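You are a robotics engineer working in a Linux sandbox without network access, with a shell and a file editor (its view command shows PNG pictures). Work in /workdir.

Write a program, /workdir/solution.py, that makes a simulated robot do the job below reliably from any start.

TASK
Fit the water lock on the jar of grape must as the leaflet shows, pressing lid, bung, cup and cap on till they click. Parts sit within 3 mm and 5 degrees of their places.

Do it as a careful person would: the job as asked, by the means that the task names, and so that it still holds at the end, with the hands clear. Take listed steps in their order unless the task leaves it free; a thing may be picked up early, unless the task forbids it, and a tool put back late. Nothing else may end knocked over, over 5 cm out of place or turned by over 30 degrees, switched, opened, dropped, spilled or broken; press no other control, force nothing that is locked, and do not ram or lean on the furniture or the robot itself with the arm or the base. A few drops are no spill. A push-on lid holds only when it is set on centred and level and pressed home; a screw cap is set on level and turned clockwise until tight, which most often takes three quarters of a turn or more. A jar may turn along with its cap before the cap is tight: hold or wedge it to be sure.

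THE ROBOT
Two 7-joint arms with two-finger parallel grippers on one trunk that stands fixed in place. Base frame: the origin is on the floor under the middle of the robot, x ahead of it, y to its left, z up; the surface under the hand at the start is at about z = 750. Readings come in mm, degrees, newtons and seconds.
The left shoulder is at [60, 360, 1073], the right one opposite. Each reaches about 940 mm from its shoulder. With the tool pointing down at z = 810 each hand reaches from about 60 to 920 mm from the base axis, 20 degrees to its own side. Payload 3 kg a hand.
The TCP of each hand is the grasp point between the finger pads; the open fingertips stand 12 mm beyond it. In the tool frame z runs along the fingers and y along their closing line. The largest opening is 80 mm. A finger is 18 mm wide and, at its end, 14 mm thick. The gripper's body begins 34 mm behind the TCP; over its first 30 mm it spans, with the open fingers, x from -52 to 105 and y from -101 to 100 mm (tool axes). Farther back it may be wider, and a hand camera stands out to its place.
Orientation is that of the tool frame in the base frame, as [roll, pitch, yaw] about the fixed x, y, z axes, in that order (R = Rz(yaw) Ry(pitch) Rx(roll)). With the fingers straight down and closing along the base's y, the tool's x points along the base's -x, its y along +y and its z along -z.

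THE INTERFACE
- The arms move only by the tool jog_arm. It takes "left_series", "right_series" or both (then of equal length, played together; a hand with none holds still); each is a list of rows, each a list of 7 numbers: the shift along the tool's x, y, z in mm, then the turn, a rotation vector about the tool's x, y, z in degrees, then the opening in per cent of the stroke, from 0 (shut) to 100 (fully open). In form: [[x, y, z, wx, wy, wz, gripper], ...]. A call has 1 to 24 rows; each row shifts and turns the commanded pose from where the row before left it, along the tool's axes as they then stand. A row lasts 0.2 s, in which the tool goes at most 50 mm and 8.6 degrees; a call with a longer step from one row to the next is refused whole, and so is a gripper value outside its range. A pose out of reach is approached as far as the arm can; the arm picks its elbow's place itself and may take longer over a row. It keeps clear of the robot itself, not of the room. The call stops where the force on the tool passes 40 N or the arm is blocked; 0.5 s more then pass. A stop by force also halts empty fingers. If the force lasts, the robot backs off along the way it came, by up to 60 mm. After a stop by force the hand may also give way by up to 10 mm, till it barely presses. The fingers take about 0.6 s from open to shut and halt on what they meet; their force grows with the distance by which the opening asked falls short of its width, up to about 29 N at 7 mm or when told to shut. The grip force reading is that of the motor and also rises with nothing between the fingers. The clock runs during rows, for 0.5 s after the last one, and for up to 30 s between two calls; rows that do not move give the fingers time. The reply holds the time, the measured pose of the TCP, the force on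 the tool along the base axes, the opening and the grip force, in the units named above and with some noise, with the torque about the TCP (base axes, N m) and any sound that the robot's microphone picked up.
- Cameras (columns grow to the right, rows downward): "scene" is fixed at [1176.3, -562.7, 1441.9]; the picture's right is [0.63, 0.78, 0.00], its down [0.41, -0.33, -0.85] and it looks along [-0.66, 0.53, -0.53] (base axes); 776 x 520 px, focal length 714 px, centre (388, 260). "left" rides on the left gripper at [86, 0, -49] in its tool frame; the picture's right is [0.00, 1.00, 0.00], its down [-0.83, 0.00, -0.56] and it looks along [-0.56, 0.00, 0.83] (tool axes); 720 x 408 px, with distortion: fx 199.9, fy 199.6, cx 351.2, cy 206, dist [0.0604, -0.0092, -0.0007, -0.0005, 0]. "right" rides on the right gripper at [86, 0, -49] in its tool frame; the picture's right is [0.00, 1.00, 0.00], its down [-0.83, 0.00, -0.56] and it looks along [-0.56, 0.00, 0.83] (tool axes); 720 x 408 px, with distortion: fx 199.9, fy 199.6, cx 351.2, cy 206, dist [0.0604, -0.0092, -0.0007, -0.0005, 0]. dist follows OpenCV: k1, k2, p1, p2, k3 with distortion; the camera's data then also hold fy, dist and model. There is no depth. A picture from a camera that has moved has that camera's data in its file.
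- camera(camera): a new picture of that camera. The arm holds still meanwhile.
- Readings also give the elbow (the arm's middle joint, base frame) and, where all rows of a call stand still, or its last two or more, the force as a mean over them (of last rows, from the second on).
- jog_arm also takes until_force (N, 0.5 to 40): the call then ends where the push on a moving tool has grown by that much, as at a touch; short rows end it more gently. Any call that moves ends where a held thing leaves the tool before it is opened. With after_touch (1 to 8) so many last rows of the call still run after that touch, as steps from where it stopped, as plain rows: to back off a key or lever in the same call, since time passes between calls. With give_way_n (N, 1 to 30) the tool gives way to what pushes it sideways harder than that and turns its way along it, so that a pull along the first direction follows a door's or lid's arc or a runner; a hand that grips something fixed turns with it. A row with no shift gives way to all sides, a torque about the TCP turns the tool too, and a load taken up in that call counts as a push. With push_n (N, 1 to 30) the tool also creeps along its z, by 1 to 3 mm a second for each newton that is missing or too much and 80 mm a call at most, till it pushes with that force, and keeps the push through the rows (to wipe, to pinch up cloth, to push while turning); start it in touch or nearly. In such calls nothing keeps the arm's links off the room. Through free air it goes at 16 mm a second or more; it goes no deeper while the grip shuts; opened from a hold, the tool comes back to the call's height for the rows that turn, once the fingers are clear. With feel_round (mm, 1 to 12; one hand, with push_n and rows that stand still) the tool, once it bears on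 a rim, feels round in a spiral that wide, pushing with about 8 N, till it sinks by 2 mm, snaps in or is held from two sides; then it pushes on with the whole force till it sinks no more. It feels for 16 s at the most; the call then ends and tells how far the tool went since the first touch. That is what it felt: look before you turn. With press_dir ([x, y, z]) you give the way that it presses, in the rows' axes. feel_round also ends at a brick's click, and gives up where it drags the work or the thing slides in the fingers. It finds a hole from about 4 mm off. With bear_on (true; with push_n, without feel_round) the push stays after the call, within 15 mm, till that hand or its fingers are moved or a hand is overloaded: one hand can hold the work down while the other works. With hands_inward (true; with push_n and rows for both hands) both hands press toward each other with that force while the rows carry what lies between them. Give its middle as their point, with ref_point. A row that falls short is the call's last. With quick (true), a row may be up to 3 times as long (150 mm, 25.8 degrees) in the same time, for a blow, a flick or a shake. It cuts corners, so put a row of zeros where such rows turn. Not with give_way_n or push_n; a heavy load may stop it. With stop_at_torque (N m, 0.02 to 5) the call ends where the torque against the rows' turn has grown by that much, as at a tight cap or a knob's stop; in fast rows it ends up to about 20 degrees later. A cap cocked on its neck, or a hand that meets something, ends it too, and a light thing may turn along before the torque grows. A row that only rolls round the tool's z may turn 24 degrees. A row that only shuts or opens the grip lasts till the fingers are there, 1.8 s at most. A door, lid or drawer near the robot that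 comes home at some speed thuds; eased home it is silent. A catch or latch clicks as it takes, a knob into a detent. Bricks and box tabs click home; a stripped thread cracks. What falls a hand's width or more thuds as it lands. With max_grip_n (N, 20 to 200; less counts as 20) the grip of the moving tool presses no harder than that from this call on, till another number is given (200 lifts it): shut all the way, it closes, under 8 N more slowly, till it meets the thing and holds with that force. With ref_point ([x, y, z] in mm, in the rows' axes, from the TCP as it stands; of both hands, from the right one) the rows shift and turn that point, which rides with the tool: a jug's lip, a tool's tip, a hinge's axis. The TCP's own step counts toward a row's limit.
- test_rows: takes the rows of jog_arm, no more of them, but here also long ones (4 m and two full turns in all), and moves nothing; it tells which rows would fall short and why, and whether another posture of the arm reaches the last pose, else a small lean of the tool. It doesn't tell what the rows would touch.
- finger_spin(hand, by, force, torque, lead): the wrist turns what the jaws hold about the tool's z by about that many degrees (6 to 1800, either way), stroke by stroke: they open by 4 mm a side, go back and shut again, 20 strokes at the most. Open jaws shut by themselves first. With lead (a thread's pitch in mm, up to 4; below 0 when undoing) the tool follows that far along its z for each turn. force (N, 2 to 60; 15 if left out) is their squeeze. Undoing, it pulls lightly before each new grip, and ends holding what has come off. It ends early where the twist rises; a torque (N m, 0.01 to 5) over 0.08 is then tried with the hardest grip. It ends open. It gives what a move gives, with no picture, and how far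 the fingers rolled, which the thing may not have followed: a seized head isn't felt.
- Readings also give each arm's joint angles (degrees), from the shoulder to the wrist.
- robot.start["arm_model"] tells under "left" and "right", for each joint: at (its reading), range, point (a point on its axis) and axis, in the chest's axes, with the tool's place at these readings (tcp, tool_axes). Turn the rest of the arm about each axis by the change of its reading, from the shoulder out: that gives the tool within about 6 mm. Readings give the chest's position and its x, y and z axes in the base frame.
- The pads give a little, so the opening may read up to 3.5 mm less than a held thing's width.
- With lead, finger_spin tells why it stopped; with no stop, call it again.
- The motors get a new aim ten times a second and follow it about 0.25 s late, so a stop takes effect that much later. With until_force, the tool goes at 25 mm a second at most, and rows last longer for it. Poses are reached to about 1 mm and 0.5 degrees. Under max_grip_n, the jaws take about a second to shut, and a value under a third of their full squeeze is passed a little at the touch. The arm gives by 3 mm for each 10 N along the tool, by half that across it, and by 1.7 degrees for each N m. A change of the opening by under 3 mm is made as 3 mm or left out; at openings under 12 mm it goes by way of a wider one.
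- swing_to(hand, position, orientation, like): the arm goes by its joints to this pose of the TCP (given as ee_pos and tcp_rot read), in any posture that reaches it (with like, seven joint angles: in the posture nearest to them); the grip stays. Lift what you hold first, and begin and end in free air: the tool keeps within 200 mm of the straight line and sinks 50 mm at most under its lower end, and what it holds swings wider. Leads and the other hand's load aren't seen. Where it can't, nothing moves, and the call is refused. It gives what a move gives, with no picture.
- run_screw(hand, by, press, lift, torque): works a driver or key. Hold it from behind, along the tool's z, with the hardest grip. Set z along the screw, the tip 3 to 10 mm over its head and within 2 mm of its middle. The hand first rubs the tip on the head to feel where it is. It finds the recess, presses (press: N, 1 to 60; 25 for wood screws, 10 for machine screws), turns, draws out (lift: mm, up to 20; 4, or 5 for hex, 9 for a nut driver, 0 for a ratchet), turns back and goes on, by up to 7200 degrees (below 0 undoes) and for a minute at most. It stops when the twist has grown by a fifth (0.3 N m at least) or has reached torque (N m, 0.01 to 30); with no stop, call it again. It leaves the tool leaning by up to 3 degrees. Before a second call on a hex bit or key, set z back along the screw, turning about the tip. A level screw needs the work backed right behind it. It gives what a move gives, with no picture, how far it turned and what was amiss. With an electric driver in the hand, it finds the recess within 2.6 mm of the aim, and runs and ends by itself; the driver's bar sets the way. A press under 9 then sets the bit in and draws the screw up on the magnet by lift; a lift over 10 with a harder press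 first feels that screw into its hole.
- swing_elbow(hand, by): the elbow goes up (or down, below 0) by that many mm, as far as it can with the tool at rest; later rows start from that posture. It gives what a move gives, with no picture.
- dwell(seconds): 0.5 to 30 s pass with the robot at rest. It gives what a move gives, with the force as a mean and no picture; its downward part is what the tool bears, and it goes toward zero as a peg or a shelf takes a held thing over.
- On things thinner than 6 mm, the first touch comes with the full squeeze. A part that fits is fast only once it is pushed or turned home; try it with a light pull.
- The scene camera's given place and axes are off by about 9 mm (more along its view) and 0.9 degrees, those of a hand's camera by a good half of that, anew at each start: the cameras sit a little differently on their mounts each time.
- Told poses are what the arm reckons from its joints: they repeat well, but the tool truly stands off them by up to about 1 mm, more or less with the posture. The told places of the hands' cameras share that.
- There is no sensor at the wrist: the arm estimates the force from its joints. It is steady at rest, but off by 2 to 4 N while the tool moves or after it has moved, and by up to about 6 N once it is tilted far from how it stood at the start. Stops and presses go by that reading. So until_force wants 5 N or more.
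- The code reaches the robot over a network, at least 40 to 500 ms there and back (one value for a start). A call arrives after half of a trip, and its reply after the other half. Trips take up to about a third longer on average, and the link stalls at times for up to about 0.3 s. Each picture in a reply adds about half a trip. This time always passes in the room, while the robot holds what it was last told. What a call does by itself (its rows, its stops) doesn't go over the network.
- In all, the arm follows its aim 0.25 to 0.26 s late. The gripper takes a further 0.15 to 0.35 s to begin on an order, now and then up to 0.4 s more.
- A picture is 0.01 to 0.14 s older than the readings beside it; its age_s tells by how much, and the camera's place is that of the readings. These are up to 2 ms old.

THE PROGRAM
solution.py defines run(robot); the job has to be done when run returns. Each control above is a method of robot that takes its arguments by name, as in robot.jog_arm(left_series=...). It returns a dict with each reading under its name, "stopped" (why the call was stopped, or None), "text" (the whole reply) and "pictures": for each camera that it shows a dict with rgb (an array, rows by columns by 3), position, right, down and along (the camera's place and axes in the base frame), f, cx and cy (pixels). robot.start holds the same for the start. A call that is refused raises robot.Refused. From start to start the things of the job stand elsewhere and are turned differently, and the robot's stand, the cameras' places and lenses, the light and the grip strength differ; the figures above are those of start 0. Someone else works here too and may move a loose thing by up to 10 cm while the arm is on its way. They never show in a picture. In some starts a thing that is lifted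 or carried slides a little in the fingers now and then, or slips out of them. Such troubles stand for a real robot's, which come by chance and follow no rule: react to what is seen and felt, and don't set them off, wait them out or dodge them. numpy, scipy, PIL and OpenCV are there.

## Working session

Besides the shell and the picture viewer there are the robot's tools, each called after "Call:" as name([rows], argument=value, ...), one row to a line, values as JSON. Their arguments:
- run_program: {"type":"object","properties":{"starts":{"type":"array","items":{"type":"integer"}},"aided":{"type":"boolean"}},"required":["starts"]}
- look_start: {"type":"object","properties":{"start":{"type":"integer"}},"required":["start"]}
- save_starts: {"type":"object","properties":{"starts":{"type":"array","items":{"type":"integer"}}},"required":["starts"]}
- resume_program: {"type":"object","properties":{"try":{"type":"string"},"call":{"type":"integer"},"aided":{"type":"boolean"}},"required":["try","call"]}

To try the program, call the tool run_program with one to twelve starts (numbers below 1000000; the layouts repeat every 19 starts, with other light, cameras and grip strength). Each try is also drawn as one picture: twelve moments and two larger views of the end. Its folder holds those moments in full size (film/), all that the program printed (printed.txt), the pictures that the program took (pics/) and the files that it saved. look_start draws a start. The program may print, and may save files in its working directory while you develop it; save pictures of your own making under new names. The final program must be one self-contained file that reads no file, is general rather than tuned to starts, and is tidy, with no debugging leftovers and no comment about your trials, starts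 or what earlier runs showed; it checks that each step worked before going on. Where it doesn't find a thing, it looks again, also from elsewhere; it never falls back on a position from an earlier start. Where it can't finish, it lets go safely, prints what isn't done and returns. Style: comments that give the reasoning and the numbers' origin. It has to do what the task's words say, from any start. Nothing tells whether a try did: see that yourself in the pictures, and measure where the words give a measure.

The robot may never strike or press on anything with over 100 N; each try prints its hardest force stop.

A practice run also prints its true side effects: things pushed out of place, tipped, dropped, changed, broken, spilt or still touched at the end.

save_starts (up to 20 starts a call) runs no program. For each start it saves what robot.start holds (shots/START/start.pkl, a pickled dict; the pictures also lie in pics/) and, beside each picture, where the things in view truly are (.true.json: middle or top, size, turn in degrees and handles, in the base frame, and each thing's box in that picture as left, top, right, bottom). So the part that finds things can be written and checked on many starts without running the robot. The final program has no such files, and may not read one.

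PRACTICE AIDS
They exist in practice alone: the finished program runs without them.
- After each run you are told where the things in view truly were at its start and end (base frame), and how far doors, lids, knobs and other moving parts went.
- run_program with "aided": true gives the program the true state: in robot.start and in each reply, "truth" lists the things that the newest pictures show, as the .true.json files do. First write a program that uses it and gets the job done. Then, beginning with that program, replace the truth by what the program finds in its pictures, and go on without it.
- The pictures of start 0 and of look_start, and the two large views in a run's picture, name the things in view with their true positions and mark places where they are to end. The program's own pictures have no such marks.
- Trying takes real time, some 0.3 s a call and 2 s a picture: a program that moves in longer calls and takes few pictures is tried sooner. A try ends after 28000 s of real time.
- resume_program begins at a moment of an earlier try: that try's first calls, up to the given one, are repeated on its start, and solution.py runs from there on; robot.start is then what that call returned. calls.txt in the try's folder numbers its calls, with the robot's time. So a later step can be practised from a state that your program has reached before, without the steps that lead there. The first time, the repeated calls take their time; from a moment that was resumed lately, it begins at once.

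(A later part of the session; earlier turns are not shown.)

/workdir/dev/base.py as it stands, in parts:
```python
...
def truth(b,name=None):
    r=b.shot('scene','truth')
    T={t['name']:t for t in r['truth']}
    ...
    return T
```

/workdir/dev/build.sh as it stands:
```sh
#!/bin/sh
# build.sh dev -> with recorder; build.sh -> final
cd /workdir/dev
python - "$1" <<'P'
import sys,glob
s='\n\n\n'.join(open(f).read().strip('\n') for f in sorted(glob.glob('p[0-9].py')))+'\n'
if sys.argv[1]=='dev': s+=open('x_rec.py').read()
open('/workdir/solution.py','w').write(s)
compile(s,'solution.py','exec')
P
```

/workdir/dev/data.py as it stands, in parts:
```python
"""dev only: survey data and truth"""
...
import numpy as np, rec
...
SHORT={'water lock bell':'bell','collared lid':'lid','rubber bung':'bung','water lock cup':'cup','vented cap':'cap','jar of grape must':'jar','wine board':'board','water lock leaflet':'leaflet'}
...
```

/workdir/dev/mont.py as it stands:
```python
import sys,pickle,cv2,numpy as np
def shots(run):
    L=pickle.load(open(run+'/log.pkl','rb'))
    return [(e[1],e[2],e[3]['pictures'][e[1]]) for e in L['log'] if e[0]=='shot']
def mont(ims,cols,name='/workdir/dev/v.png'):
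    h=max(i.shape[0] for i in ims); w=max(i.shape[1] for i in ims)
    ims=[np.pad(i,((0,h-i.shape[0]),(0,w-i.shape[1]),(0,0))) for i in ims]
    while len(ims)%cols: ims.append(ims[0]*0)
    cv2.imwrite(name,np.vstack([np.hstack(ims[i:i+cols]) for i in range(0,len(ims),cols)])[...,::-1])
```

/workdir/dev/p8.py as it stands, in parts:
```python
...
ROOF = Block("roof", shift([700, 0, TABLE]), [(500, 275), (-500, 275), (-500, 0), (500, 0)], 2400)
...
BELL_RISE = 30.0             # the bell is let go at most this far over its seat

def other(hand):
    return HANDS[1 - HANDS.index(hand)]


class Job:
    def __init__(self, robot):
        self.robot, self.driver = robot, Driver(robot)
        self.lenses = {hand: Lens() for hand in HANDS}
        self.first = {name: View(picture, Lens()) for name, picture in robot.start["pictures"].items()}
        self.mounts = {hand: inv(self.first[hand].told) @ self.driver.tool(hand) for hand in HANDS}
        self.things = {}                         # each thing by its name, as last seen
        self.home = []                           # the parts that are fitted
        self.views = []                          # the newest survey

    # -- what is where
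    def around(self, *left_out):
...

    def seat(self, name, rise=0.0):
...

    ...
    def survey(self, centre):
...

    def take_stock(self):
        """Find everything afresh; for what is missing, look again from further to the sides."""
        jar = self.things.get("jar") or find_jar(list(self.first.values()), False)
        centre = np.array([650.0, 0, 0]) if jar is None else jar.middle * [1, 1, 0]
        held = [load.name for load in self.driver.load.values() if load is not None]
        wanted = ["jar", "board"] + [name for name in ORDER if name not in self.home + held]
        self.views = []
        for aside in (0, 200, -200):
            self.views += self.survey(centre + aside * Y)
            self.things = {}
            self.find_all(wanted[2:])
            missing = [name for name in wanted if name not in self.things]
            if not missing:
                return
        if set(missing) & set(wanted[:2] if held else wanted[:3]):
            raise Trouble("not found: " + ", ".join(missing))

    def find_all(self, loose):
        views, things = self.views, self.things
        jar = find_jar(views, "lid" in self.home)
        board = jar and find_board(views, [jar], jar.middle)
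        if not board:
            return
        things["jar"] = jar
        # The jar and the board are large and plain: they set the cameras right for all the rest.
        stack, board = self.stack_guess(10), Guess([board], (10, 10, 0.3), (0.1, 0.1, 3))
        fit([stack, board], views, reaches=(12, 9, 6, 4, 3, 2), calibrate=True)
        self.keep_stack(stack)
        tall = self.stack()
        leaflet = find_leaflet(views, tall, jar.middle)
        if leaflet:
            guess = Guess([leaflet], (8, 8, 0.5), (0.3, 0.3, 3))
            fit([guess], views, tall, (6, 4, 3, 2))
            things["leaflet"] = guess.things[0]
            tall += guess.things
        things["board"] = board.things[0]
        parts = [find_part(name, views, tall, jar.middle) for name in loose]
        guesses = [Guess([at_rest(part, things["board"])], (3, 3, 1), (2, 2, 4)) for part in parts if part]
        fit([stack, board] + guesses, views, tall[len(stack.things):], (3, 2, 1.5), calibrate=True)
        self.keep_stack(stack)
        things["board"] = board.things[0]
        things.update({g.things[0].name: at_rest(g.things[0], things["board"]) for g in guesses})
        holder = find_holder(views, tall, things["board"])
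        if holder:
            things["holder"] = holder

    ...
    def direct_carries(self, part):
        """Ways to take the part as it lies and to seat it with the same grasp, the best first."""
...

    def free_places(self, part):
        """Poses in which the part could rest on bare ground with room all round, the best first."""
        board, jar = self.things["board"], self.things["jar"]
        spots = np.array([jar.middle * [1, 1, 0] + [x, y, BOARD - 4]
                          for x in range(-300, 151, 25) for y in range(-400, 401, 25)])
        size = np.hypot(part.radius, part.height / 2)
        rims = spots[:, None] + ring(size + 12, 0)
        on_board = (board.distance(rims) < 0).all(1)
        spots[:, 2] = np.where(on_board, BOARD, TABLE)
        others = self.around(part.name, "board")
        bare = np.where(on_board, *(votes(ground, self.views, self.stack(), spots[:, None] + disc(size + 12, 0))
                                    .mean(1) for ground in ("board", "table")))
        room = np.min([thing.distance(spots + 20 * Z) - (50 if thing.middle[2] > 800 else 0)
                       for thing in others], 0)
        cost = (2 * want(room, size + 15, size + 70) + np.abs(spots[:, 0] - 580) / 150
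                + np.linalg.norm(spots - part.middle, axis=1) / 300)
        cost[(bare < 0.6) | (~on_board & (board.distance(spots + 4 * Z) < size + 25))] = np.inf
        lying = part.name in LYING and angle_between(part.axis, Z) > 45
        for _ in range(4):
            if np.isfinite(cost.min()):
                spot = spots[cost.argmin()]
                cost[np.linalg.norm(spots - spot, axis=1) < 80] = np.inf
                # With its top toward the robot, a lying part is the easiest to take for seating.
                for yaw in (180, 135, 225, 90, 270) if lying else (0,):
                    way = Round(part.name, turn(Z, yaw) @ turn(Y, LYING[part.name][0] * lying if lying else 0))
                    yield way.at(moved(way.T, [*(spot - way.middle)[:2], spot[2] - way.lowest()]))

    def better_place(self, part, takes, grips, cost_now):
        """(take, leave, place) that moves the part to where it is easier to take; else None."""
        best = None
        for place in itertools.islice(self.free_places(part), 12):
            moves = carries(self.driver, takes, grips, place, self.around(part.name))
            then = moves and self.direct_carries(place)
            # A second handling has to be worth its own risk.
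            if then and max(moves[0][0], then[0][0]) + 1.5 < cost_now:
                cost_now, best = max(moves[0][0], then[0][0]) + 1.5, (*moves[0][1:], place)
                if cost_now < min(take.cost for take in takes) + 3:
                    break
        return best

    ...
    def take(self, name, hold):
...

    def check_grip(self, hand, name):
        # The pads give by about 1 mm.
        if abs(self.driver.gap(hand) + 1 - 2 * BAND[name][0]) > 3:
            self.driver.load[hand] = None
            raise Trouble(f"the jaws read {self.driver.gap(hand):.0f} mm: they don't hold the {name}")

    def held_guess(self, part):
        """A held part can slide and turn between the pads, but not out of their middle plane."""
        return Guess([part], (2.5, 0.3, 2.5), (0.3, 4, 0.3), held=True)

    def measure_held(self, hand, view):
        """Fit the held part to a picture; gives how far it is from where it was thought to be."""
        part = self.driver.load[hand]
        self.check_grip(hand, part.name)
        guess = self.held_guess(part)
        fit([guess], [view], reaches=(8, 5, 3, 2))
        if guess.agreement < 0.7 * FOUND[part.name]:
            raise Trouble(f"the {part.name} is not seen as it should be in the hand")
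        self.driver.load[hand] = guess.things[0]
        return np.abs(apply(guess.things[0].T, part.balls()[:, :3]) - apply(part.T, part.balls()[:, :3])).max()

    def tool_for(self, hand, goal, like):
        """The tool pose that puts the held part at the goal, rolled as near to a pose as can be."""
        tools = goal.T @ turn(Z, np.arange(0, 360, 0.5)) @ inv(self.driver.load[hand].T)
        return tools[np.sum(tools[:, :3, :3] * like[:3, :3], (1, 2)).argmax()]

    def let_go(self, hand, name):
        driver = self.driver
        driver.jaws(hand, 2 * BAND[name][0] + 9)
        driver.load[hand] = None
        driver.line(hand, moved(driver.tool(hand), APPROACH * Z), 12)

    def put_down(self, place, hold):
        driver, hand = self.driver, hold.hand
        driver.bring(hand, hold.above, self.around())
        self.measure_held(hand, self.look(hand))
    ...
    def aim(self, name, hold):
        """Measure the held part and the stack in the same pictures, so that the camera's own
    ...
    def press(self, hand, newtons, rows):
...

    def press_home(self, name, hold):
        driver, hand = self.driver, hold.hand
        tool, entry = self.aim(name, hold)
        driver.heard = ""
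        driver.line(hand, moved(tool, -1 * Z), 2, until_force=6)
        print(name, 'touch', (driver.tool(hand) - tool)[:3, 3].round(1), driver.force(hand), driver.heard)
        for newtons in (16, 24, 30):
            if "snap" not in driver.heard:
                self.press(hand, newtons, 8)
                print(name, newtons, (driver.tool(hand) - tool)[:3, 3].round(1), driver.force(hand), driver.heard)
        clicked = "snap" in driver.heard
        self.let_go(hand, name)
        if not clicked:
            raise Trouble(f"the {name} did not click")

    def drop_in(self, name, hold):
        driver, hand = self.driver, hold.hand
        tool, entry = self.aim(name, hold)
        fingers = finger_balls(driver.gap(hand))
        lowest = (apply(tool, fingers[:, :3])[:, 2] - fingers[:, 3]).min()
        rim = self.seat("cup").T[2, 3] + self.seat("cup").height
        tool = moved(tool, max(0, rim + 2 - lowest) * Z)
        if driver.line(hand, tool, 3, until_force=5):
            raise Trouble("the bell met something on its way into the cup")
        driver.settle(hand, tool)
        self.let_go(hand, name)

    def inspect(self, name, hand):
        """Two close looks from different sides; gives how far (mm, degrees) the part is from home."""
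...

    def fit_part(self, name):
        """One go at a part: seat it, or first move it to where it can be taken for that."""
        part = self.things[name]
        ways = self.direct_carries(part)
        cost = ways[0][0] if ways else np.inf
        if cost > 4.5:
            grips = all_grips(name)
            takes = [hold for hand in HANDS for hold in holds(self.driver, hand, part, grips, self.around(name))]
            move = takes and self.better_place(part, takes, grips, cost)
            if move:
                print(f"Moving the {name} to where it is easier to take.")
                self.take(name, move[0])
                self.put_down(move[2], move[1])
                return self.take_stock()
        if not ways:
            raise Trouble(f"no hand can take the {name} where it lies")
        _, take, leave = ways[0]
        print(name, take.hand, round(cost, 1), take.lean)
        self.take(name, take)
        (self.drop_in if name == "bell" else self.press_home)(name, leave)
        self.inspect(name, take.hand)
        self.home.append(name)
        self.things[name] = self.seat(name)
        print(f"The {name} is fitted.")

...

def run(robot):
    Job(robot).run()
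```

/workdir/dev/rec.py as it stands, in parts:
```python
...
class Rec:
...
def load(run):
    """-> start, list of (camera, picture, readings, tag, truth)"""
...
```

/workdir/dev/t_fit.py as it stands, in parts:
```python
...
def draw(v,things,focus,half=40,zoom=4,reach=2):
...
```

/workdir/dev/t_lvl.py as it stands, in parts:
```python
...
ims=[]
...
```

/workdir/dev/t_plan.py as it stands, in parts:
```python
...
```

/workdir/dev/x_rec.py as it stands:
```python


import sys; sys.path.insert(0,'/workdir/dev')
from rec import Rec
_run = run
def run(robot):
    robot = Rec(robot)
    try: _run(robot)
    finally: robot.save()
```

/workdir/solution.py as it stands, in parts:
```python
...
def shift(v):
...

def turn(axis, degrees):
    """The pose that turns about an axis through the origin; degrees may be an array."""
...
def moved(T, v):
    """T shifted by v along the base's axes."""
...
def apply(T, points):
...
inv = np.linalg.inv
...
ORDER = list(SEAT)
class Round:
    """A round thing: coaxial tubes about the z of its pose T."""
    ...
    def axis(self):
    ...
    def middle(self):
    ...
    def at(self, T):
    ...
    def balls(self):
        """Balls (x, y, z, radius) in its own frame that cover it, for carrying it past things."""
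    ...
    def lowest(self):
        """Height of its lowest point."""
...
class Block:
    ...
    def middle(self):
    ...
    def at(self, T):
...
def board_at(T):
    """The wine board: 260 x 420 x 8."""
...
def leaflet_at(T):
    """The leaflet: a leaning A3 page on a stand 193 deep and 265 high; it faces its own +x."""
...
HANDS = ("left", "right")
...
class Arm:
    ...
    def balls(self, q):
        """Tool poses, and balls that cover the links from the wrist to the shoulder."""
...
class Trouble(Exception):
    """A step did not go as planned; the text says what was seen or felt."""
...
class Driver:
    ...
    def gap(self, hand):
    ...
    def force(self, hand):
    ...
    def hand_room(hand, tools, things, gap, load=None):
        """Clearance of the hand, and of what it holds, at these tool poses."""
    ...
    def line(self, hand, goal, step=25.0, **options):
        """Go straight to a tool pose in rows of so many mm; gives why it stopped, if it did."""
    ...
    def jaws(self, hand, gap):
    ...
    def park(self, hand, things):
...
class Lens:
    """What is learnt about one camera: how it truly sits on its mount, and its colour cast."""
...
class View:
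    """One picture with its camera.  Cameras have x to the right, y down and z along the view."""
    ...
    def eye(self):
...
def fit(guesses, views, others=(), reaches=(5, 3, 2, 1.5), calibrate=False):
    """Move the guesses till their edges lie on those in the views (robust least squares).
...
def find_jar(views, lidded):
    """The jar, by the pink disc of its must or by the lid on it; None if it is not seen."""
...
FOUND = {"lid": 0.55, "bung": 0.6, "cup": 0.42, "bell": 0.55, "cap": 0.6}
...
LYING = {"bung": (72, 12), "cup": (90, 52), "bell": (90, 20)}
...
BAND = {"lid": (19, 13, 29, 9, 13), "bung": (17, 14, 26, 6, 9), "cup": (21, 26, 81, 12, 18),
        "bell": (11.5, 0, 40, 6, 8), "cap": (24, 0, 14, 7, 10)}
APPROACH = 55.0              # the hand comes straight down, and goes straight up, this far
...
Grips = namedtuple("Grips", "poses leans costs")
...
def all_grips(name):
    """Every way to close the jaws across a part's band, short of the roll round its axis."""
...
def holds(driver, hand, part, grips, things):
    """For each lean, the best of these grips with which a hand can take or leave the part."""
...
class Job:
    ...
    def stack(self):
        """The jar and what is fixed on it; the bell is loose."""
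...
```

View /workdir/dev/v.png

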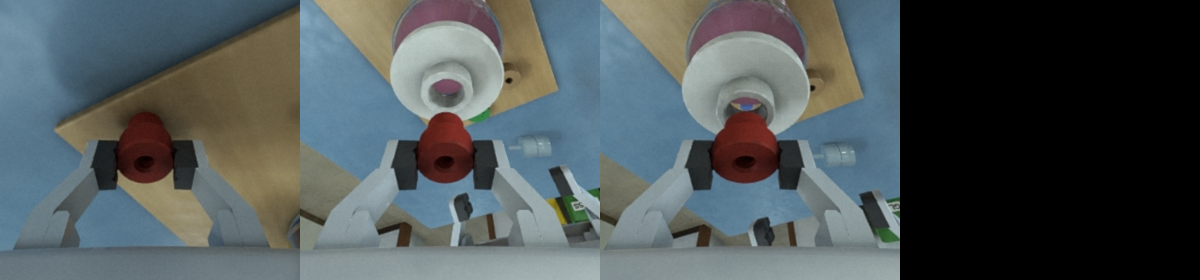

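```bash
cd /workdir/dev
python - <<'E'
s=open('p8.py').read()
def sub(a,b,new):
    global s
    i=s.index(a); j=s.index(b,i); s=s[:i]+new+s[j:]
sub('''    def take_stock(self):''','''    def find_all(''','''    def take_stock(self):
        """Find everything afresh; for what is missing, look again from further to the sides."""
        driver = self.driver
        for hand in HANDS:
            if driver.hand_room(hand, driver.tool(hand), [ROOF], driver.OPEN, driver.load[hand]) < 10:
                driver.park(hand, self.around())
        jar = self.things.get("jar") or find_jar(list(self.first.values()), False)
        centre = np.array([650.0, 0, 0]) if jar is None else jar.middle * [1, 1, 0]
        held = [load.name for load in driver.load.values() if load]
        wanted = ["jar", "board"] + [name for name in ORDER if name not in self.home + held]
        self.views = []
        for aside in (0, 200, -200):
            self.views += self.survey(centre + aside * Y)
            self.things = {}
            self.find_all(wanted[2:])
            missing = [name for name in wanted if name not in self.things]
            if not missing:
                return
        if set(missing) & set(wanted[:2] if held else wanted[:3]):
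            raise Trouble("not found: " + ", ".join(missing))

''')
sub('''    def check_grip(''','''    def held_guess(''','''    def check_grip(self, hand, name):
        # The pads give by 1 mm, and the rubber bung squashes by 6 more.
        if not -10 < self.driver.gap(hand) - 2 * BAND[name][0] < 2.5:
            self.driver.load[hand] = None
            raise Trouble(f"the jaws read {self.driver.gap(hand):.0f} mm: they don't hold the {name}")

''')
sub('''    def measure_held(''','''    def tool_for(''','''    def measure_held(self, hand, view):
        """Fit the held part to a picture; gives how far it is from where it was thought to be."""
        part = self.driver.load[hand]
        self.check_grip(hand, part.name)
        guess = self.held_guess(part)
        fit([guess], [view], reaches=(8, 5, 3, 2))
        if guess.agreement < FOUND[part.name]:
            guesses = [self.held_guess(part.at(shift([x, 0, z]) @ turn(Y, pitch) @ part.T))
                       for x in (-5, 0, 5) for z in (-6, 0, 6) for pitch in (-20, -10, 0, 10, 20)]
            for slid in guesses:
                fit([slid], [view], reaches=(6, 4, 3, 2))
            guess = max([guess] + guesses, key=lambda g: g.agreement + 0.05 * (g is guess))
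        print('   held', part.name, guess.things[0].middle.round(1), np.degrees(np.arctan2(*guess.things[0].axis[::2])).round(1), round(guess.agreement, 2), guess.seen, (guess.things[0].middle - part.middle).round(1))
        if guess.agreement < 0.6 * FOUND[part.name]:
            raise Trouble(f"the {part.name} is not seen as it should be in the hand")
        self.driver.load[hand] = guess.things[0]
        return np.abs(apply(guess.things[0].T - part.T, part.balls()[:, :3])).max()

    def leaves(self, hand, goal):
        """How the hand can bring the part to the goal as it now holds it: one hold, or none."""
        grip = Grips(inv(self.driver.load[hand].T)[None], np.zeros(1), np.zeros(1))
        # The last 3 mm are left to the touch.
        return holds(self.driver, hand, goal.at(moved(goal.T, 3 * Z)), grip, self.around())

''')
sub('''    def press_home(''','''    def drop_in(''','''    def press_home(self, name, hold):
        driver, hand = self.driver, hold.hand
        tool, entry = self.aim(name, hold)
        driver.heard = ""
        driver.line(hand, moved(tool, -1 * Z), 2, until_force=6)
        print(name, 'touch', (driver.tool(hand) - tool)[:3, 3].round(1), driver.force(hand), driver.heard)
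        for newtons in (16, 24, 30):
            if "snap" not in driver.heard:
                self.press(hand, newtons, 8)
                print(name, newtons, (driver.tool(hand) - tool)[:3, 3].round(1), driver.force(hand), driver.heard)
        clicked = "snap" in driver.heard
        self.let_go(hand, name)
        if not clicked:
            raise Trouble(f"the {name} did not click")

''')
sub('''    def fit_part(''','''def run(robot)''','''    def fetch(self, name):
        """Take the part so that it can be seated, or else move it to where that can be done."""
        part = self.things[name]
        ways = self.direct_carries(part)
        cost = ways[0][0] if ways else np.inf
        if cost > 4.5:
            grips = all_grips(name)
            takes = [hold for hand in HANDS for hold in holds(self.driver, hand, part, grips, self.around(name))]
            move = takes and self.better_place(part, takes, grips, cost)
            if move:
                print(f"Moving the {name} to where it is easier to take.")
                self.take(name, move[0])
                self.put_down(move[2], move[1])
                return self.take_stock()
        if not ways:
            raise Trouble(f"no hand can take the {name} where it lies")
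        print(name, ways[0][1].hand, round(cost, 1), ways[0][1].lean)
        self.take(name, ways[0][1])

    def set_aside(self, hand):
        """Put what the hand holds on a free place."""
        part = self.driver.load[hand]
        for place in self.free_places(part.at(self.driver.tool(hand) @ part.T), (0, 1)):
            for hold in self.leaves(hand, place):
                return self.put_down(place, hold)
        raise Trouble(f"there is no place to put the {part.name} down")

    def fit_held(self, hand):
        name = self.driver.load[hand].name
        leaves = self.leaves(hand, self.seat(name, BELL_RISE * (name == "bell")))
        if not leaves:
            self.set_aside(hand)
            raise Trouble(f"the {name} could not be seated as it sat in the hand")
        (self.drop_in if name == "bell" else self.press_home)(name, leaves[0])
        self.inspect(name, hand)
        self.home.append(name)
        self.things[name] = self.seat(name)
        print(f"The {name} is fitted.")

    def back_off(self):
        """After a trouble: open a hand that holds nothing, and draw a low hand straight up."""
        driver = self.driver
        for hand in HANDS:
            if driver.tool(hand)[2, 3] < 1060:
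                if driver.load[hand] is None and driver.asked[hand] == 0:
                    driver.jaws(hand, driver.gap(hand) + 16)
                up = moved(driver.tool(hand), APPROACH * Z)
                driver.line(hand, up, 12, until_force=15)

    def run(self):
        driver, lost = self.driver, True
        for _ in range(24):
            if len(self.home) == len(ORDER):
                break
            try:
                if lost:
                    self.take_stock()
                lost = False
                busy = [hand for hand in HANDS if driver.load[hand]]
                if busy:
                    self.fit_held(busy[0])
                else:
                    self.fetch(ORDER[len(self.home)])
            except Trouble as trouble:
                print(f"Trouble: {trouble}.")
                self.back_off()
                lost = True
                self.troubles += 1
                if self.troubles > 3:
                    break
        for hand in HANDS:
            driver.park(hand, self.around())


''')
s=s.replace('''        self.views = []                          # the newest survey
''','''        self.views = []                          # the newest survey
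        self.troubles = 0
''')
s=s.replace("def free_places(self, part):","def free_places(self, part, ways):")
sub('''        lying = part.name in LYING and angle_between''','''    def better_place(''','''        for _ in range(4):
            if np.isfinite(cost.min()):
                spot = spots[cost.argmin()]
                cost[np.linalg.norm(spots - spot, axis=1) < 80] = np.inf
                for way in ways:
                    yield way.at(moved(way.T, [*(spot - way.middle)[:2], spot[2] - way.lowest()]))

''')
s=s.replace("self.free_places(part), 12)","self.free_places(part, flat_ways(part.name)), 14)")
s=s.replace("self.free_places(part.at(self.driver.tool(hand) @ part.T), (0, 1))","self.free_places(part.at(self.driver.tool(hand) @ part.T), flat_ways(part.name))")
s=s.replace('''def other(hand):
    return HANDS[1 - HANDS.index(hand)]
''','''def flat_ways(name):
    """The ways to put a part down: standing, or lying with its top toward the robot, as that is
    the easiest to take for seating.  The cup can't stand on its stem."""
    standing = [np.eye(4)] * (name != "cup")
    lying = [turn(Z, yaw) @ turn(Y, LYING[name][0]) for yaw in (180, 135, 225, 90, 270) if name in LYING]
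    return [Round(name, T) for T in standing + lying]
''')
open('p8.py','w').write(s)
E
./build.sh dev
```

```text
(no output)
```

Call:
run_program(starts=[47], aided=true)

```text
start 47: the program ran to its end; ended at 353 s after 276 calls; force stops 0; side effects: none; picture: runs/011_start47/film.png
truly, at the start (base frame, mm): water lock bell middle [533.0, 112.0, 778.0], turned 51.0 degrees; collared lid middle [678.0, 160.0, 772.0], turned -85.0 degrees; rubber bung middle [609.0, -167.0, 771.0], turned -22.0 degrees; water lock cup middle [759.0, -168.0, 779.0], turned -175.0 degrees; vented cap middle [523.0, -122.0, 763.0], turned -142.0 degrees; jar of grape must middle [680.0, -25.0, 840.0], turned -90.0 degrees; wine board middle [660.0, -25.0, 768.0], turned -90.0 degrees; water lock leaflet middle [934.0, 276.0, 883.0], turned -93.0 degrees
truly, at the end (base frame, mm): water lock bell middle [680.0, -26.0, 978.0], turned 141.0 degrees; collared lid middle [680.0, -25.0, 928.0], turned -178.0 degrees; rubber bung middle [680.0, -25.0, 941.0], turned -39.0 degrees; water lock cup middle [680.0, -25.0, 969.0], turned -53.0 degrees; vented cap middle [680.0, -25.0, 1006.0], turned -12.0 degrees
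lid left 0.4 0.0
   held lid [ 0.7  1.  13.2] 179.0 0.85 164.0 [-0.5  1.  -0.2]
   held lid [ 0.7  1.1 13.2] 179.4 0.87 164.0 [0.  0.1 0. ]
   held lid [ 0.7  1.1 12.7] 179.7 0.84 164.0 [-0.   0.   0.4]
   held lid [ 0.7  1.1 12.4] 179.2 0.86 164.0 [-0.  -0.  -0.1]
lid touch [1.2 0.1 3.4] [ 4.  -0.7  0.8] 
lid 16 [2.4 0.2 1. ] [ 2.6  2.7 16. ] heard: snap
lid inspect 2 [-0.7  1.2 -0.7] 0.6 0.75 0.0
The lid is fitted.
bung right 1.4 0.0
   held bung [-2.5  0.  17.6] -179.3 0.65 55.0 [-2.5  0.   1.5]
   held bung [-1.9 -0.2 18.9] 164.4 0.73 48.0 [ 0.6 -0.3  1.3]
   held bung [-2.9 -0.4 19.5] 162.9 0.68 47.0 [-0.9 -0.1  0.9]
   held bung [-2.5 -0.4 18.1] 171.7 0.66 58.0 [ 0.4 -0.  -1.5]
bung touch [ 1.   0.5 10.9] [ 0.7 -1.   0.1] 
bung 16 [1.9 0.8 1. ] [3.2 3.9 3.7] 
bung 24 [ 2.   0.6 -1.8] [-3.8 -2.6 25.1] heard: snap
bung inspect 2 [ 0.5  0.2 -1.5] 0.4 0.98 0.93
The bung is fitted.
cup right 1.1 40.0
   held cup [21.4  0.2 28.4] -140.5 0.82 182.0 [1.1 0.2 0.2]
   held cup [21.7  0.1 28.2] -140.4 0.81 183.0 [ 0.3 -0.1 -0.2]
   held cup [20.8  0.1 27.6] -140.5 0.73 181.0 [ 0.2 -0.   0.2]
   held cup [20.5  0.1 27.4] -140.8 0.72 181.0 [ 0.1 -0.1  0.2]
cup touch [1.1 0.4 2.5] [0.3 2.1 2.6] 
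cup 16 [0.8 0.2 1.7] [-2.7  1.5 14.6] 
cup 24 [ 1.1 -0.   0.8] [-1.7 -1.5 22.8] heard: snap
cup inspect 2 [-0.2 -0.3  0.4] 0.0 0.56 0.97
The cup is fitted.
bell right 0.3 0.0
   held bell [ 0.3 -0.4 24.3] 178.3 0.99 66.0 [-0.4 -0.4  0.2]
   held bell [ 0.6 -0.4 24.1] 178.5 1.0 66.0 [ 0.3 -0.1 -0.1]
   held bell [ 0.6 -0.4 23.9] 178.3 1.0 65.0 [-0.1  0.   0.1]
   held bell [ 0.7 -0.4 23.9] 178.3 1.0 65.0 [-0. -0.  0.]
bell inspect 2 [-0.2 -0.5 -0.4] 2.6 0.71 0.75
The bell is fitted.
cap left 1.1 10.0
   held cap [3.  0.8 7.7] -169.0 0.98 80.0 [ 0.7  0.8 -0.4]
   held cap [3.2 1.  7.4] -169.1 0.89 81.0 [ 0.2  0.2 -0.3]
   held cap [3.1 1.1 7.4] -169.1 0.91 81.0 [-0.1  0.   0.1]
   held cap [3.1 1.1 7.6] -169.1 0.9 80.0 [-0.2  0.   0.2]
cap touch [-0.4  0.   2.3] [ 1.3 -0.4  4.9] 
cap 16 [-0.4  0.1  0.6] [-0.6  0.1 14.6] heard: snap
cap inspect 2 [ 0.5 -0.  -1.5] 1.4 0.91 0.66
The cap is fitted.
```

```bash
cd /workdir/dev; cat > replay.py <<'E'
"""dev only: run the run's own solution (or the current parts) against its recorded replies"""
from data import *
import pickle, cv2, io, contextlib
class Done(Exception): pass
class Replay:
    class Refused(Exception): pass
    def __init__(s,run):
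        L=pickle.load(open(run+'/rec.pkl','rb')); s.start=L['start']; s.log=L['log']; s.i=0; s.truth={}; s.see(s.start)
    def see(s,d):
        for t in d.get('truth') or []: s.truth[SHORT[t['name']]]=t
    def __getattr__(s,name):
        def call(**kw):
            if s.i>=len(s.log): raise Done()
            n,k,tag,d=s.log[s.i]; s.i+=1
            assert n==name,(s.i,n,name)
            s.see(d); d=dict(d); d['pictures']={c:{**p,'rgb':cv2.imdecode(p['rgb'],1)} for c,p in d['pictures'].items()}
            return d
        return call
def harvest(run):
    """-> every close fit of the run: (caller, guesses, views, others, truth, call number)"""
    import copy, inspect
    src=open(run+'/solution.py').read().split("import sys; sys.path.insert")[0]
    G={'__name__':'sol'}; exec(src,G); R=Replay(run); out=[]; f=G['fit']
    def spy(guesses,views,others=(),*a,**k):
        f(guesses,views,others,*a,**k); who=inspect.stack()[1].function
        if who in('find_part','find_all'): return
        out.append(dict(who=who,i=R.i,truth=copy.deepcopy(R.truth),others=[(t.name,t.T) for t in others],
            guesses=[dict(held=g.held,things=[(t.name,t.T) for t in g.things],agreement=g.agreement) for g in guesses],
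            views=[dict(pic=v.pic,error=v.lens.error.copy(),drift=v.drift.copy(),cast=v.lens.table_colour,tool=v.tool,gap=v.gap) for v in views]))
    init=G['View'].__init__
    def keep(self,picture,*a,**k): init(self,picture,*a,**k); self.pic=picture
    G['View'].__init__=keep; G['fit']=spy
    with contextlib.redirect_stdout(io.StringIO()):
        try: G['run'](R)
        except Done: pass
    return out
if __name__=='__main__':
    for run in sys.argv[1:]: pickle.dump(harvest(run),open(run+'/fits.pkl','wb'))
E
cat > t_close.py <<'E'
from t_fit import *
import pickle
def thing(n,T): return board_at(T) if n=='board' else leaflet_at(T) if n=='leaflet' else Round(n,T)
def view(v):
    l=Lens(); l.error=v['error']; l.table_colour=v['cast']; V=View(v['pic'],l,v['tool'],v['gap']); V.drift=v['drift']; return V
def shown(f,V): return [thing(n,V.tool@T if g['held'] else T) for g in f['guesses'] for n,T in g['things']]
if __name__=='__main__':
    F=pickle.load(open(sys.argv[1]+'/fits.pkl','rb')); ims=[]
    for name in sys.argv[2:]:
        A=[f for f in F if f['who']=='aim' and len(f['guesses'])==2 and f['guesses'][1]['things'][0][0]==name][-1]
        I=[f for f in F if f['who']=='inspect' and f['guesses'][1]['things'][0][0]==name][-1]
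        for f,vs in ((A,[A['views'][0],A['views'][-1]]),(I,I['views'][:1])):
            for v in vs:
                V=view(v); T=shown(f,V); foc=T[-1]
                if f is A: foc=foc.at(moved(foc.T,-15*Z))
                ims.append(draw(V,T,foc,half=80 if f is A else 50,zoom=2.8 if f is A else 4.48))
    mont(ims,3)
E
python replay.py ../runs/011_start47; python t_close.py ../runs/011_start47 lid bung cup
```

```text
Traceback (most recent call last):
  File "/workdir/dev/replay.py", line 38, in <module>
    for run in sys.argv[1:]: pickle.dump(harvest(run),open(run+'/fits.pkl','wb'))
                                         ~~~~~~~^^^^^
  File "/workdir/dev/replay.py", line 34, in harvest
    try: G['run'](R)
         ~~~~~~~~^^^
  File "<string>", line 1617, in run
  File "<string>", line 1602, in run
  File "<string>", line 1575, in fit_held
  File "<string>", line 1503, in press_home
  File "<string>", line 1475, in aim
  File "<string>", line 1234, in look
  File "/workdir/dev/replay.py", line 15, in call
    assert n==name,(s.i,n,name)
           ^^^^^^^
AssertionError: (107, 'jog_arm', 'camera')
Traceback (most recent call last):
  File "/workdir/dev/t_close.py", line 8, in <module>
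    F=pickle.load(open(sys.argv[1]+'/fits.pkl','rb')); ims=[]
                  ~~~~^^^^^^^^^^^^^^^^^^^^^^^^^^^^^^
FileNotFoundError: [Errno 2] No such file or directory: '../runs/011_start47/fits.pkl'
```

View /workdir/dev/v.png

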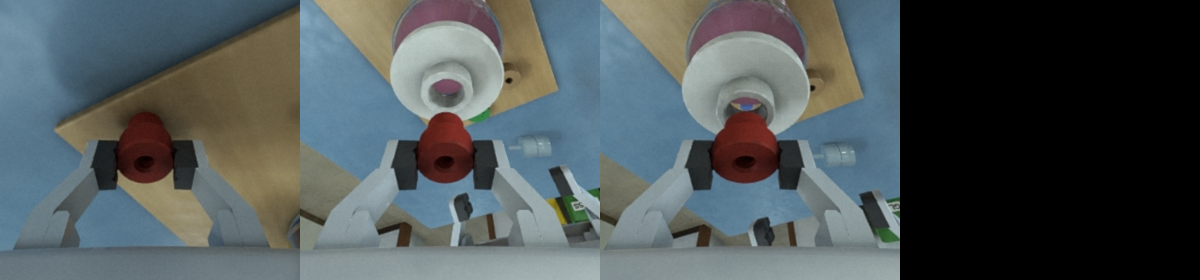

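```bash
cd /workdir/dev; df -h /workdir | tail -1; du -sh ../runs/011_start47; ls ../runs/011_start47/pics | head -5; cat > x_rec.py <<'E'


import sys; sys.path.insert(0,'/workdir/dev')
import rec as _rec
run = _rec.instrument(globals())
E
cat >> rec.py <<'E'

SHORT={'water lock bell':'bell','collared lid':'lid','rubber bung':'bung','water lock cup':'cup','vented cap':'cap','jar of grape must':'jar','wine board':'board','water lock leaflet':'leaflet'}
class Light(Rec):
    """records readings and numbers the pictures (the run's pics/ folder has them)"""
    def __init__(s,robot):
        Rec.__init__(s,robot); s.truth={}; s.pics=[]; s.see(robot.start)
    def see(s,d):
        for t in d.get('truth') or []: s.truth[SHORT.get(t['name'],t['name'])]=t
    def __getattr__(s,name):
        f=getattr(s._r,name)
        def call(**kw):
            r=f(**kw); s.see(r); d=dict(r); d['pictures']={}
            for c,p in r.get('pictures',{}).items():
                p['n']=len(s.pics); s.pics.append({**p,'rgb':cv2.imencode('.png',p['rgb'])[1],'call':len(s.log),'cam':c})
            s.log.append((name,kw,s.tag,d)); return r
        return call
def instrument(G):
    import inspect, copy
    fit,init,run0=G['fit'],G['View'].__init__,G['run']; out=[]; R=[]
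    def spy(guesses,views,others=(),*a,**k):
        before=[[(t.name,t.T) for t in g.things] for g in guesses]
        fit(guesses,views,others,*a,**k); who=inspect.stack()[1].function
        if who=='find_part': return
        out.append(dict(who=who,i=len(R[0].log),truth=dict(R[0].truth),others=[(t.name,t.T) for t in others],
            guesses=[dict(held=g.held,before=b,things=[(t.name,t.T) for t in g.things],agreement=g.agreement,seen=g.seen) for g,b in zip(guesses,before)],
            views=[dict(n=v.n,error=v.lens.error.copy(),drift=v.drift.copy(),cast=v.lens.table_colour,tool=v.tool,gap=v.gap) for v in views]))
    def keep(self,picture,*a,**k): init(self,picture,*a,**k); self.n=picture.get('n')
    G['View'].__init__=keep; G['fit']=spy
    def run(robot):
        R.append(Light(robot))
        try: run0(R[0])
        finally: pickle.dump(dict(start=dict(robot.start),log=R[0].log,pics=R[0].pics,fits=out),open('rec2.pkl','wb'))
    return run
E
cat > t_close.py <<'E'
from t_fit import *
import pickle
def thing(n,T): return board_at(T) if n=='board' else leaflet_at(T) if n=='leaflet' else Round(n,T)
def view(L,v):
    p=L['pics'][v['n']]; l=Lens(); l.error=v['error']; l.table_colour=v['cast']
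    V=View({**p,'rgb':cv2.imdecode(p['rgb'],1)},l,v['tool'],v['gap']); V.drift=v['drift']; return V
def shown(f,V): return [thing(n,V.tool@T if g['held'] else T) for g in f['guesses'] for n,T in g['things']]
def load(run): return pickle.load(open(glob.glob(f'/workdir/runs/*{run}')[-1]+'/rec2.pkl','rb'))
if __name__=='__main__':
    L=load(sys.argv[1]); F=L['fits']; ims=[]
    for name in sys.argv[2:]:
        A=[f for f in F if f['who']=='aim' and len(f['guesses'])==2 and f['guesses'][1]['things'][0][0]==name][-1]
        I=[f for f in F if f['who']=='inspect' and f['guesses'][1]['things'][0][0]==name][-1]
        for f,vs in ((A,[A['views'][0],A['views'][-1]]),(I,I['views'][:1])):
            for v in vs:
                V=view(L,v); T=shown(f,V); foc=T[-1]
                if f is A: foc=foc.at(moved(foc.T,-15*Z))
                ims.append(draw(V,T,foc,half=80 if f is A else 50,zoom=2.8 if f is A else 4.48))
    mont(ims,3)
E
./build.sh dev
```

```text
/dev/vda        252G  2.1G   80G   3% /
42M	../runs/011_start47
000_left.json
000_left.png
000_right.json
000_right.png
000_scene.json
```

Call:
run_program(starts=[38,40,45], aided=true)

```text
start 38: the program ran to its end; ended at 572 s after 402 calls; force stops 0; side effects: none; picture: runs/012_start38/film.png
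truly, at the start (base frame, mm): water lock bell middle [674.0, -134.0, 778.0], turned -10.0 degrees; collared lid middle [574.0, -192.0, 771.0], turned -3.0 degrees; rubber bung middle [609.0, -74.0, 771.0], turned -29.0 degrees; water lock cup middle [483.0, 224.0, 779.0], turned 100.0 degrees; vented cap middle [678.0, 237.0, 765.0], turned -122.0 degrees; water lock leaflet middle [327.0, -226.0, 883.0], turned 95.0 degrees; jar of grape must middle [570.0, 25.0, 840.0], turned 90.0 degrees; wine board middle [590.0, 25.0, 768.0], turned 90.0 degrees
truly, at the end (base frame, mm): water lock bell middle [571.0, 24.0, 978.0], turned -19.0 degrees; collared lid middle [570.0, 25.0, 928.0], turned 89.0 degrees; rubber bung middle [571.0, 24.0, 941.0], turned 30.0 degrees; water lock cup middle [571.0, 24.0, 969.0], turned 13.0 degrees; vented cap middle [571.0, 24.0, 1006.0], turned 107.0 degrees
 [-0.1 -1.8  0.6] 
lid 16 [-0.7  0.1  1.4] [-5.5 -6.9 15.5] heard: snap
lid inspect 2 [-0.5 -0.2 -1.1] 0.9 0.77 0.0
The lid is fitted.
bung right 2.3 10.0
   held bung [-3.9 -0.  22.9] 176.1 0.74 61.0 [-7.6 -0.   6. ]
   held bung [-10.7  -0.2  29.1] 179.8 0.63 62.0 [-6.8 -0.2  6.2]
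   held bung [-15.2  -0.3  32.4] 174.8 0.68 59.0 [-4.4 -0.   3.3]
   held bung [-15.6  -0.3  32.7] 173.4 0.68 57.0 [-0.3 -0.   0.2]
bung touch [ 0.1 -0.2  1.7] [-1.  -0.8  1.1] 
bung 16 [1.2 0.5 1. ] [-1.7 -1.3 14.8] 
bung 24 [2.1 1.1 0.2] [-0.8 -1.6 23.1] 
bung 30 [2.7 1.8 0.1] [ 0.  -0.1 29.7] 
Trouble: the bung did not click.
Moving the bung to where it is easier to take.
   held bung [-2.7 -0.1 17.1] -93.8 0.71 53.0 [-13.4  -0.1  10.7]
   held bung [-2.9 -0.  19.7] -92.7 0.61 53.0 [-0.1  0.1  2.6]
bung right 3.7 60.0
   held bung [ 2.5 -0.1 19.1] -129.6 0.57 69.0 [-9.6 -0.1  5.6]
   held bung [-0.6 -0.3 23.3] -111.4 0.61 74.0 [-3.  -0.2  4.2]
   held bung [ 9.3 -0.4 17.1] -114.2 0.45 77.0 [11.6 -0.1 -6.3]
   held bung [12.1 -0.4 15. ] -119.1 0.61 82.0 [ 1.9  0.  -1.5]
bung touch [-0.2  0.4 13.8] [-2.7  1.   4.6] 
bung 16 [-0.8  1.1  7.2] [-2.5  3.1  7.4] 
bung 24 [-0.6  2.2  0.9] [-7.   2.  22.4] heard: snap
bung inspect 2 [ 0.2  0.1 -0.4] 0.8 0.95 0.95
The bung is fitted.
cup left 1.2 40.0
   held cup [21.2  0.6 29.9] -139.2 0.73 187.0 [0.5 0.6 1.7]
   held cup [21.9  0.7 29.3] -139.5 0.61 186.0 [ 0.7  0.1 -0.6]
   held cup [21.6  0.8 29. ] -139.5 0.67 185.0 [0.2 0.1 0.1]
   held cup [21.6  0.9 28.7] -139.5 0.67 185.0 [ 0.4  0.1 -0. ]
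cup touch [-0.3 -0.8  2.2] [ 1.1 -4.3  0.8] 
cup 16 [ 0.5 -1.   1.7] [ 0.5 -3.6 15.8] 
cup 24 [ 0.2 -0.9  0.7] [-3.5 -2.2 23.6] heard: snap
cup inspect 2 [ 0.3  0.  -0.2] 0.2 0.59 0.98
The cup is fitted.
bell right 0.3 0.0
   held bell [-0.2 -0.  22.9] 177.8 0.96 68.0 [-0.2 -0.  -0.2]
   held bell [-0.5 -0.2 22.6] 178.1 1.0 68.0 [-0.3 -0.2 -0.4]
   held bell [-0.7 -0.3 22.5] 177.9 1.0 68.0 [-0. -0. -0.]
   held bell [-0.6 -0.3 22.6] 178.0 1.0 68.0 [ 0.1 -0.  -0.1]
bell inspect 2 [ 0.1 -0.3 -1.4] 1.2 0.76 0.74
The bell is fitted.
cap left 0.9 0.0
   held cap [1.1 1.1 7. ] -178.8 0.95 79.0 [0.3 1.1 0.1]
   held cap [2.  1.5 6.4] -178.1 0.97 79.0 [ 1.   0.4 -0.6]
   held cap [2.2 1.5 6.4] -178.0 0.94 79.0 [-0.1  0.  -0. ]
   held cap [1.9 1.5 6.9] -178.5 0.92 80.0 [-0.2 -0.   0.2]
cap touch [ 0.  -0.2 10. ] [ 0.2 -2.   1.7] 
cap 16 [ 0.2 -0.1  1.3] [-1.  -0.4 15.3] heard: snap, pop
cap inspect 2 [ 0.3 -0.3 -0. ] 0.8 0.94 0.71
The cap is fitted.

start 40: the program ran to its end; ended at 426 s after 337 calls; force stops 0; side effects: none; picture: runs/012_start40/film.png
truly, at the start (base frame, mm): water lock bell middle [838.0, 193.0, 761.0], turned -59.0 degrees; collared lid middle [783.0, -210.0, 772.0], turned -96.0 degrees; rubber bung middle [772.0, -91.0, 771.0], turned -135.0 degrees; water lock cup middle [566.0, 87.0, 779.0], turned -52.0 degrees; vented cap middle [750.0, 82.0, 765.0], turned 106.0 degrees; water lock leaflet middle [428.0, -282.0, 883.0], turned 91.0 degrees; jar of grape must middle [670.0, -25.0, 840.0], turned 90.0 degrees; wine board middle [690.0, -25.0, 768.0], turned 90.0 degrees
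truly, at the end (base frame, mm): water lock bell middle [671.0, -28.0, 979.0], turned 122.0 degrees; collared lid middle [671.0, -25.0, 928.0], turned 9.0 degrees; rubber bung middle [671.0, -25.0, 941.0], turned 165.0 degrees; water lock cup middle [671.0, -25.0, 969.0], turned 19.0 degrees; vented cap middle [671.0, -25.0, 1006.0], turned 166.0 degrees; water lock leaflet middle [428.0, -282.0, 883.0], turned 91.0 degrees
lid right 0.4 0.0
   held lid [ 0.   0.7 13.2] 179.0 0.89 161.0 [-0.2  0.7 -0.5]
   held lid [ 0.1  0.7 13.1] 178.9 0.86 161.0 [ 0.1  0.  -0.1]
   held lid [ 0.2  0.7 12.6] 178.9 0.81 161.0 [ 0.  -0.   0.3]
   held lid [ 0.2  0.8 12.5] 178.9 0.83 160.0 [ 0.1  0.1 -0.2]
lid touch [ 0.8 -1.2  3.1] [ 0.7  0.2 -0.3] 
lid 16 [ 1.5 -1.7  1.5] [-2.6 -4.1 16.2] heard: snap
lid inspect 2 [-1.  -0.  -1.6] 0.8 0.59 0.0
The lid is fitted.
bung right 2.6 10.0
   held bung [ 0.2  0.3 21.1] -179.6 0.68 68.0 [-3.1  0.3  3.1]
   held bung [-2.   0.4 21.2] -172.9 0.6 70.0 [-2.2  0.1  0.1]
   held bung [-1.8  0.6 20.8] -172.2 0.67 69.0 [ 0.7  0.2 -0.4]
   held bung [ 2.7  0.6 18. ] -170.0 0.94 69.0 [ 4.3  0.  -2.8]
bung touch [0.7 0.7 2. ] [1.6 1.1 4.4] 
bung 16 [1.1 0.8 1.6] [-0.7  0.8 16.4] 
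bung 24 [1.4 1.1 0.6] [-1.  -0.5 22.6] heard: snap
bung inspect 2 [ 1.6 -0.2 -2. ] 1.7 0.78 0.65
The bung is fitted.
cup left 4.2 80.0
   held cup [33.1 -0.  14.7] -99.4 0.73 181.0 [-0.5 -0.  -0.5]
   held cup [33.2  0.1 14.6] -98.9 0.42 182.0 [ 0.1  0.1 -0. ]
   held cup [33.4  0.1 14.6] -98.8 0.4 182.0 [ 0.1  0.  -0.1]
   held cup [32.7  0.1 14.7] -98.9 0.4 182.0 [ 0.1  0.  -0. ]
cup touch [ 0.3 -0.1 23.8] [4.4 1.  2.9] 
cup 16 [-0.4  0.1  5.9] [1.  2.2 4.4] 
cup 24 [-0.7 -0.4 -0.2] [-2.4  5.1 23.2] heard: snap
cup inspect 2 [ 0.2 -0.5 -1.6] 0.5 0.53 0.96
The cup is fitted.
Moving the bell to where it is easier to take.
   held bell [14.1  0.8 14.1] 74.4 0.92 71.0 [-0.7  0.8 -0.5]
   held bell [14.1  1.  13.9] 75.0 0.94 70.0 [-0.   0.2 -0.1]
bell right 2.4 50.0
   held bell [14.   0.4 17.9] -130.9 0.99 70.0 [ 1.   0.4 -1. ]
   held bell [13.5  0.2 19.2] -130.2 0.63 72.0 [-0.6 -0.2  1.4]
   held bell [12.6  0.1 18.9] -132.0 0.8 71.0 [0.3 0.  0.2]
   held bell [12.   0.1 18.4] -131.2 0.77 70.0 [ 0.4  0.  -0.2]
bell inspect 2 [ 1.  -1.2  0. ] 4.8 0.74 0.67
The bell is fitted.
cap left 1.5 10.0
   held cap [3.1 0.4 8.1] -169.0 0.89 81.0 [-0.2  0.4 -0.8]
   held cap [3.  0.6 8.1] -169.1 0.95 81.0 [-0.   0.2  0. ]
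   held cap [3.  0.6 7.7] -169.1 0.94 81.0 [0.  0.  0.2]
   held cap [3.  0.7 7.5] -169.2 0.94 80.0 [ 0.5  0.1 -0.2]
cap touch [-0.5 -0.1  2.6] [-0.7  1.3  5.2] 
cap 16 [-0.2 -0.4  1.8] [-4.3  2.  16.4] heard: snap
cap inspect 2 [-0.   0.4 -0.1] 0.9 0.74 0.61
The cap is fitted.

start 45: the program ran to its end; ended at 573 s after 394 calls; force stops 0; side effects: none; picture: runs/012_start45/film.png
truly, at the start (base frame, mm): water lock bell middle [510.0, 167.0, 761.0], turned -88.0 degrees; collared lid middle [707.0, 107.0, 772.0], turned -152.0 degrees; rubber bung middle [559.0, 9.0, 771.0], turned -43.0 degrees; water lock cup middle [779.0, -117.0, 779.0], turned -22.0 degrees; vented cap middle [624.0, -133.0, 765.0], turned 157.0 degrees; jar of grape must middle [680.0, -25.0, 840.0], turned -90.0 degrees; water lock leaflet middle [911.0, 249.0, 883.0], turned -89.0 degrees; wine board middle [660.0, -25.0, 768.0], turned -90.0 degrees
truly, at the end (base frame, mm): water lock bell middle [509.0, 166.0, 761.0], turned -88.0 degrees; collared lid middle [679.0, -25.0, 928.0], turned 103.0 degrees; rubber bung middle [681.0, -24.0, 948.0], turned -29.0 degrees; water lock cup middle [783.0, -119.0, 779.0], turned -22.0 degrees; vented cap middle [624.0, -133.0, 765.0], turned 157.0 degrees
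lid left 0.4 0.0
   held lid [-4.2  0.9 19.9] 170.1 0.62 194.0 [-4.4  0.9  6.8]
   held lid [-4.2  1.1 20.2] 169.5 0.66 194.0 [-0.1  0.1  0.4]
   held lid [-4.1  1.1 19.8] 169.2 0.66 194.0 [0.1 0.  0.3]
   held lid [-0.7  1.1 12.8] 177.3 0.8 176.0 [ 3.4  0.1 -6.6]
lid touch [ 0.7 -0.5  3.6] [-1.6  0.7  3.5] 
lid 16 [ 2.  -0.8  0.8] [-0.1 -1.  16.2] heard: snap
lid inspect 2 [-0.4  1.7 -1.7] 1.0 0.58 0.0
The lid is fitted.
bung right 1.4 0.0
   held bung [-2.9 -0.1 18.2] -178.7 0.72 57.0 [-2.7 -0.1  1.9]
   held bung [-4.  -0.1 19.1] -179.0 0.73 55.0 [-1.1 -0.1  0.9]
   held bung [-5.1 -0.3 19.7] 179.1 0.81 54.0 [-0.5 -0.1  0.7]
   held bung [-2.9 -0.3 18. ] 178.8 0.93 59.0 [ 2.5 -0.  -1.8]
bung touch [ 0.3  0.1 12.2] [ 0.1 -0.1 -1.6] 
bung 16 [3.6 1.9 7.6] [ 5.3  2.4 14.2] 
bung 24 [4.6 3.1 1.1] [ 8.7  3.  22.1] 
bung 30 [ 4.3  2.3 -4.3] [ 2.3 -0.6 29.6] 
Trouble: the bung did not click.
Trouble: not found: bung.
Trouble: not found: bung.
Trouble: not found: bung.
```

```bash
cd /workdir/dev; python t_close.py 012_start45 lid; cp v.png v2.png; python t_close.py 012_start40 bung cup; python - <<'E'
import cv2,numpy as np
cv2.imwrite('v.png',np.vstack([cv2.imread('v2.png'),cv2.imread('v.png')]))
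E
```

```text
(no output)
```

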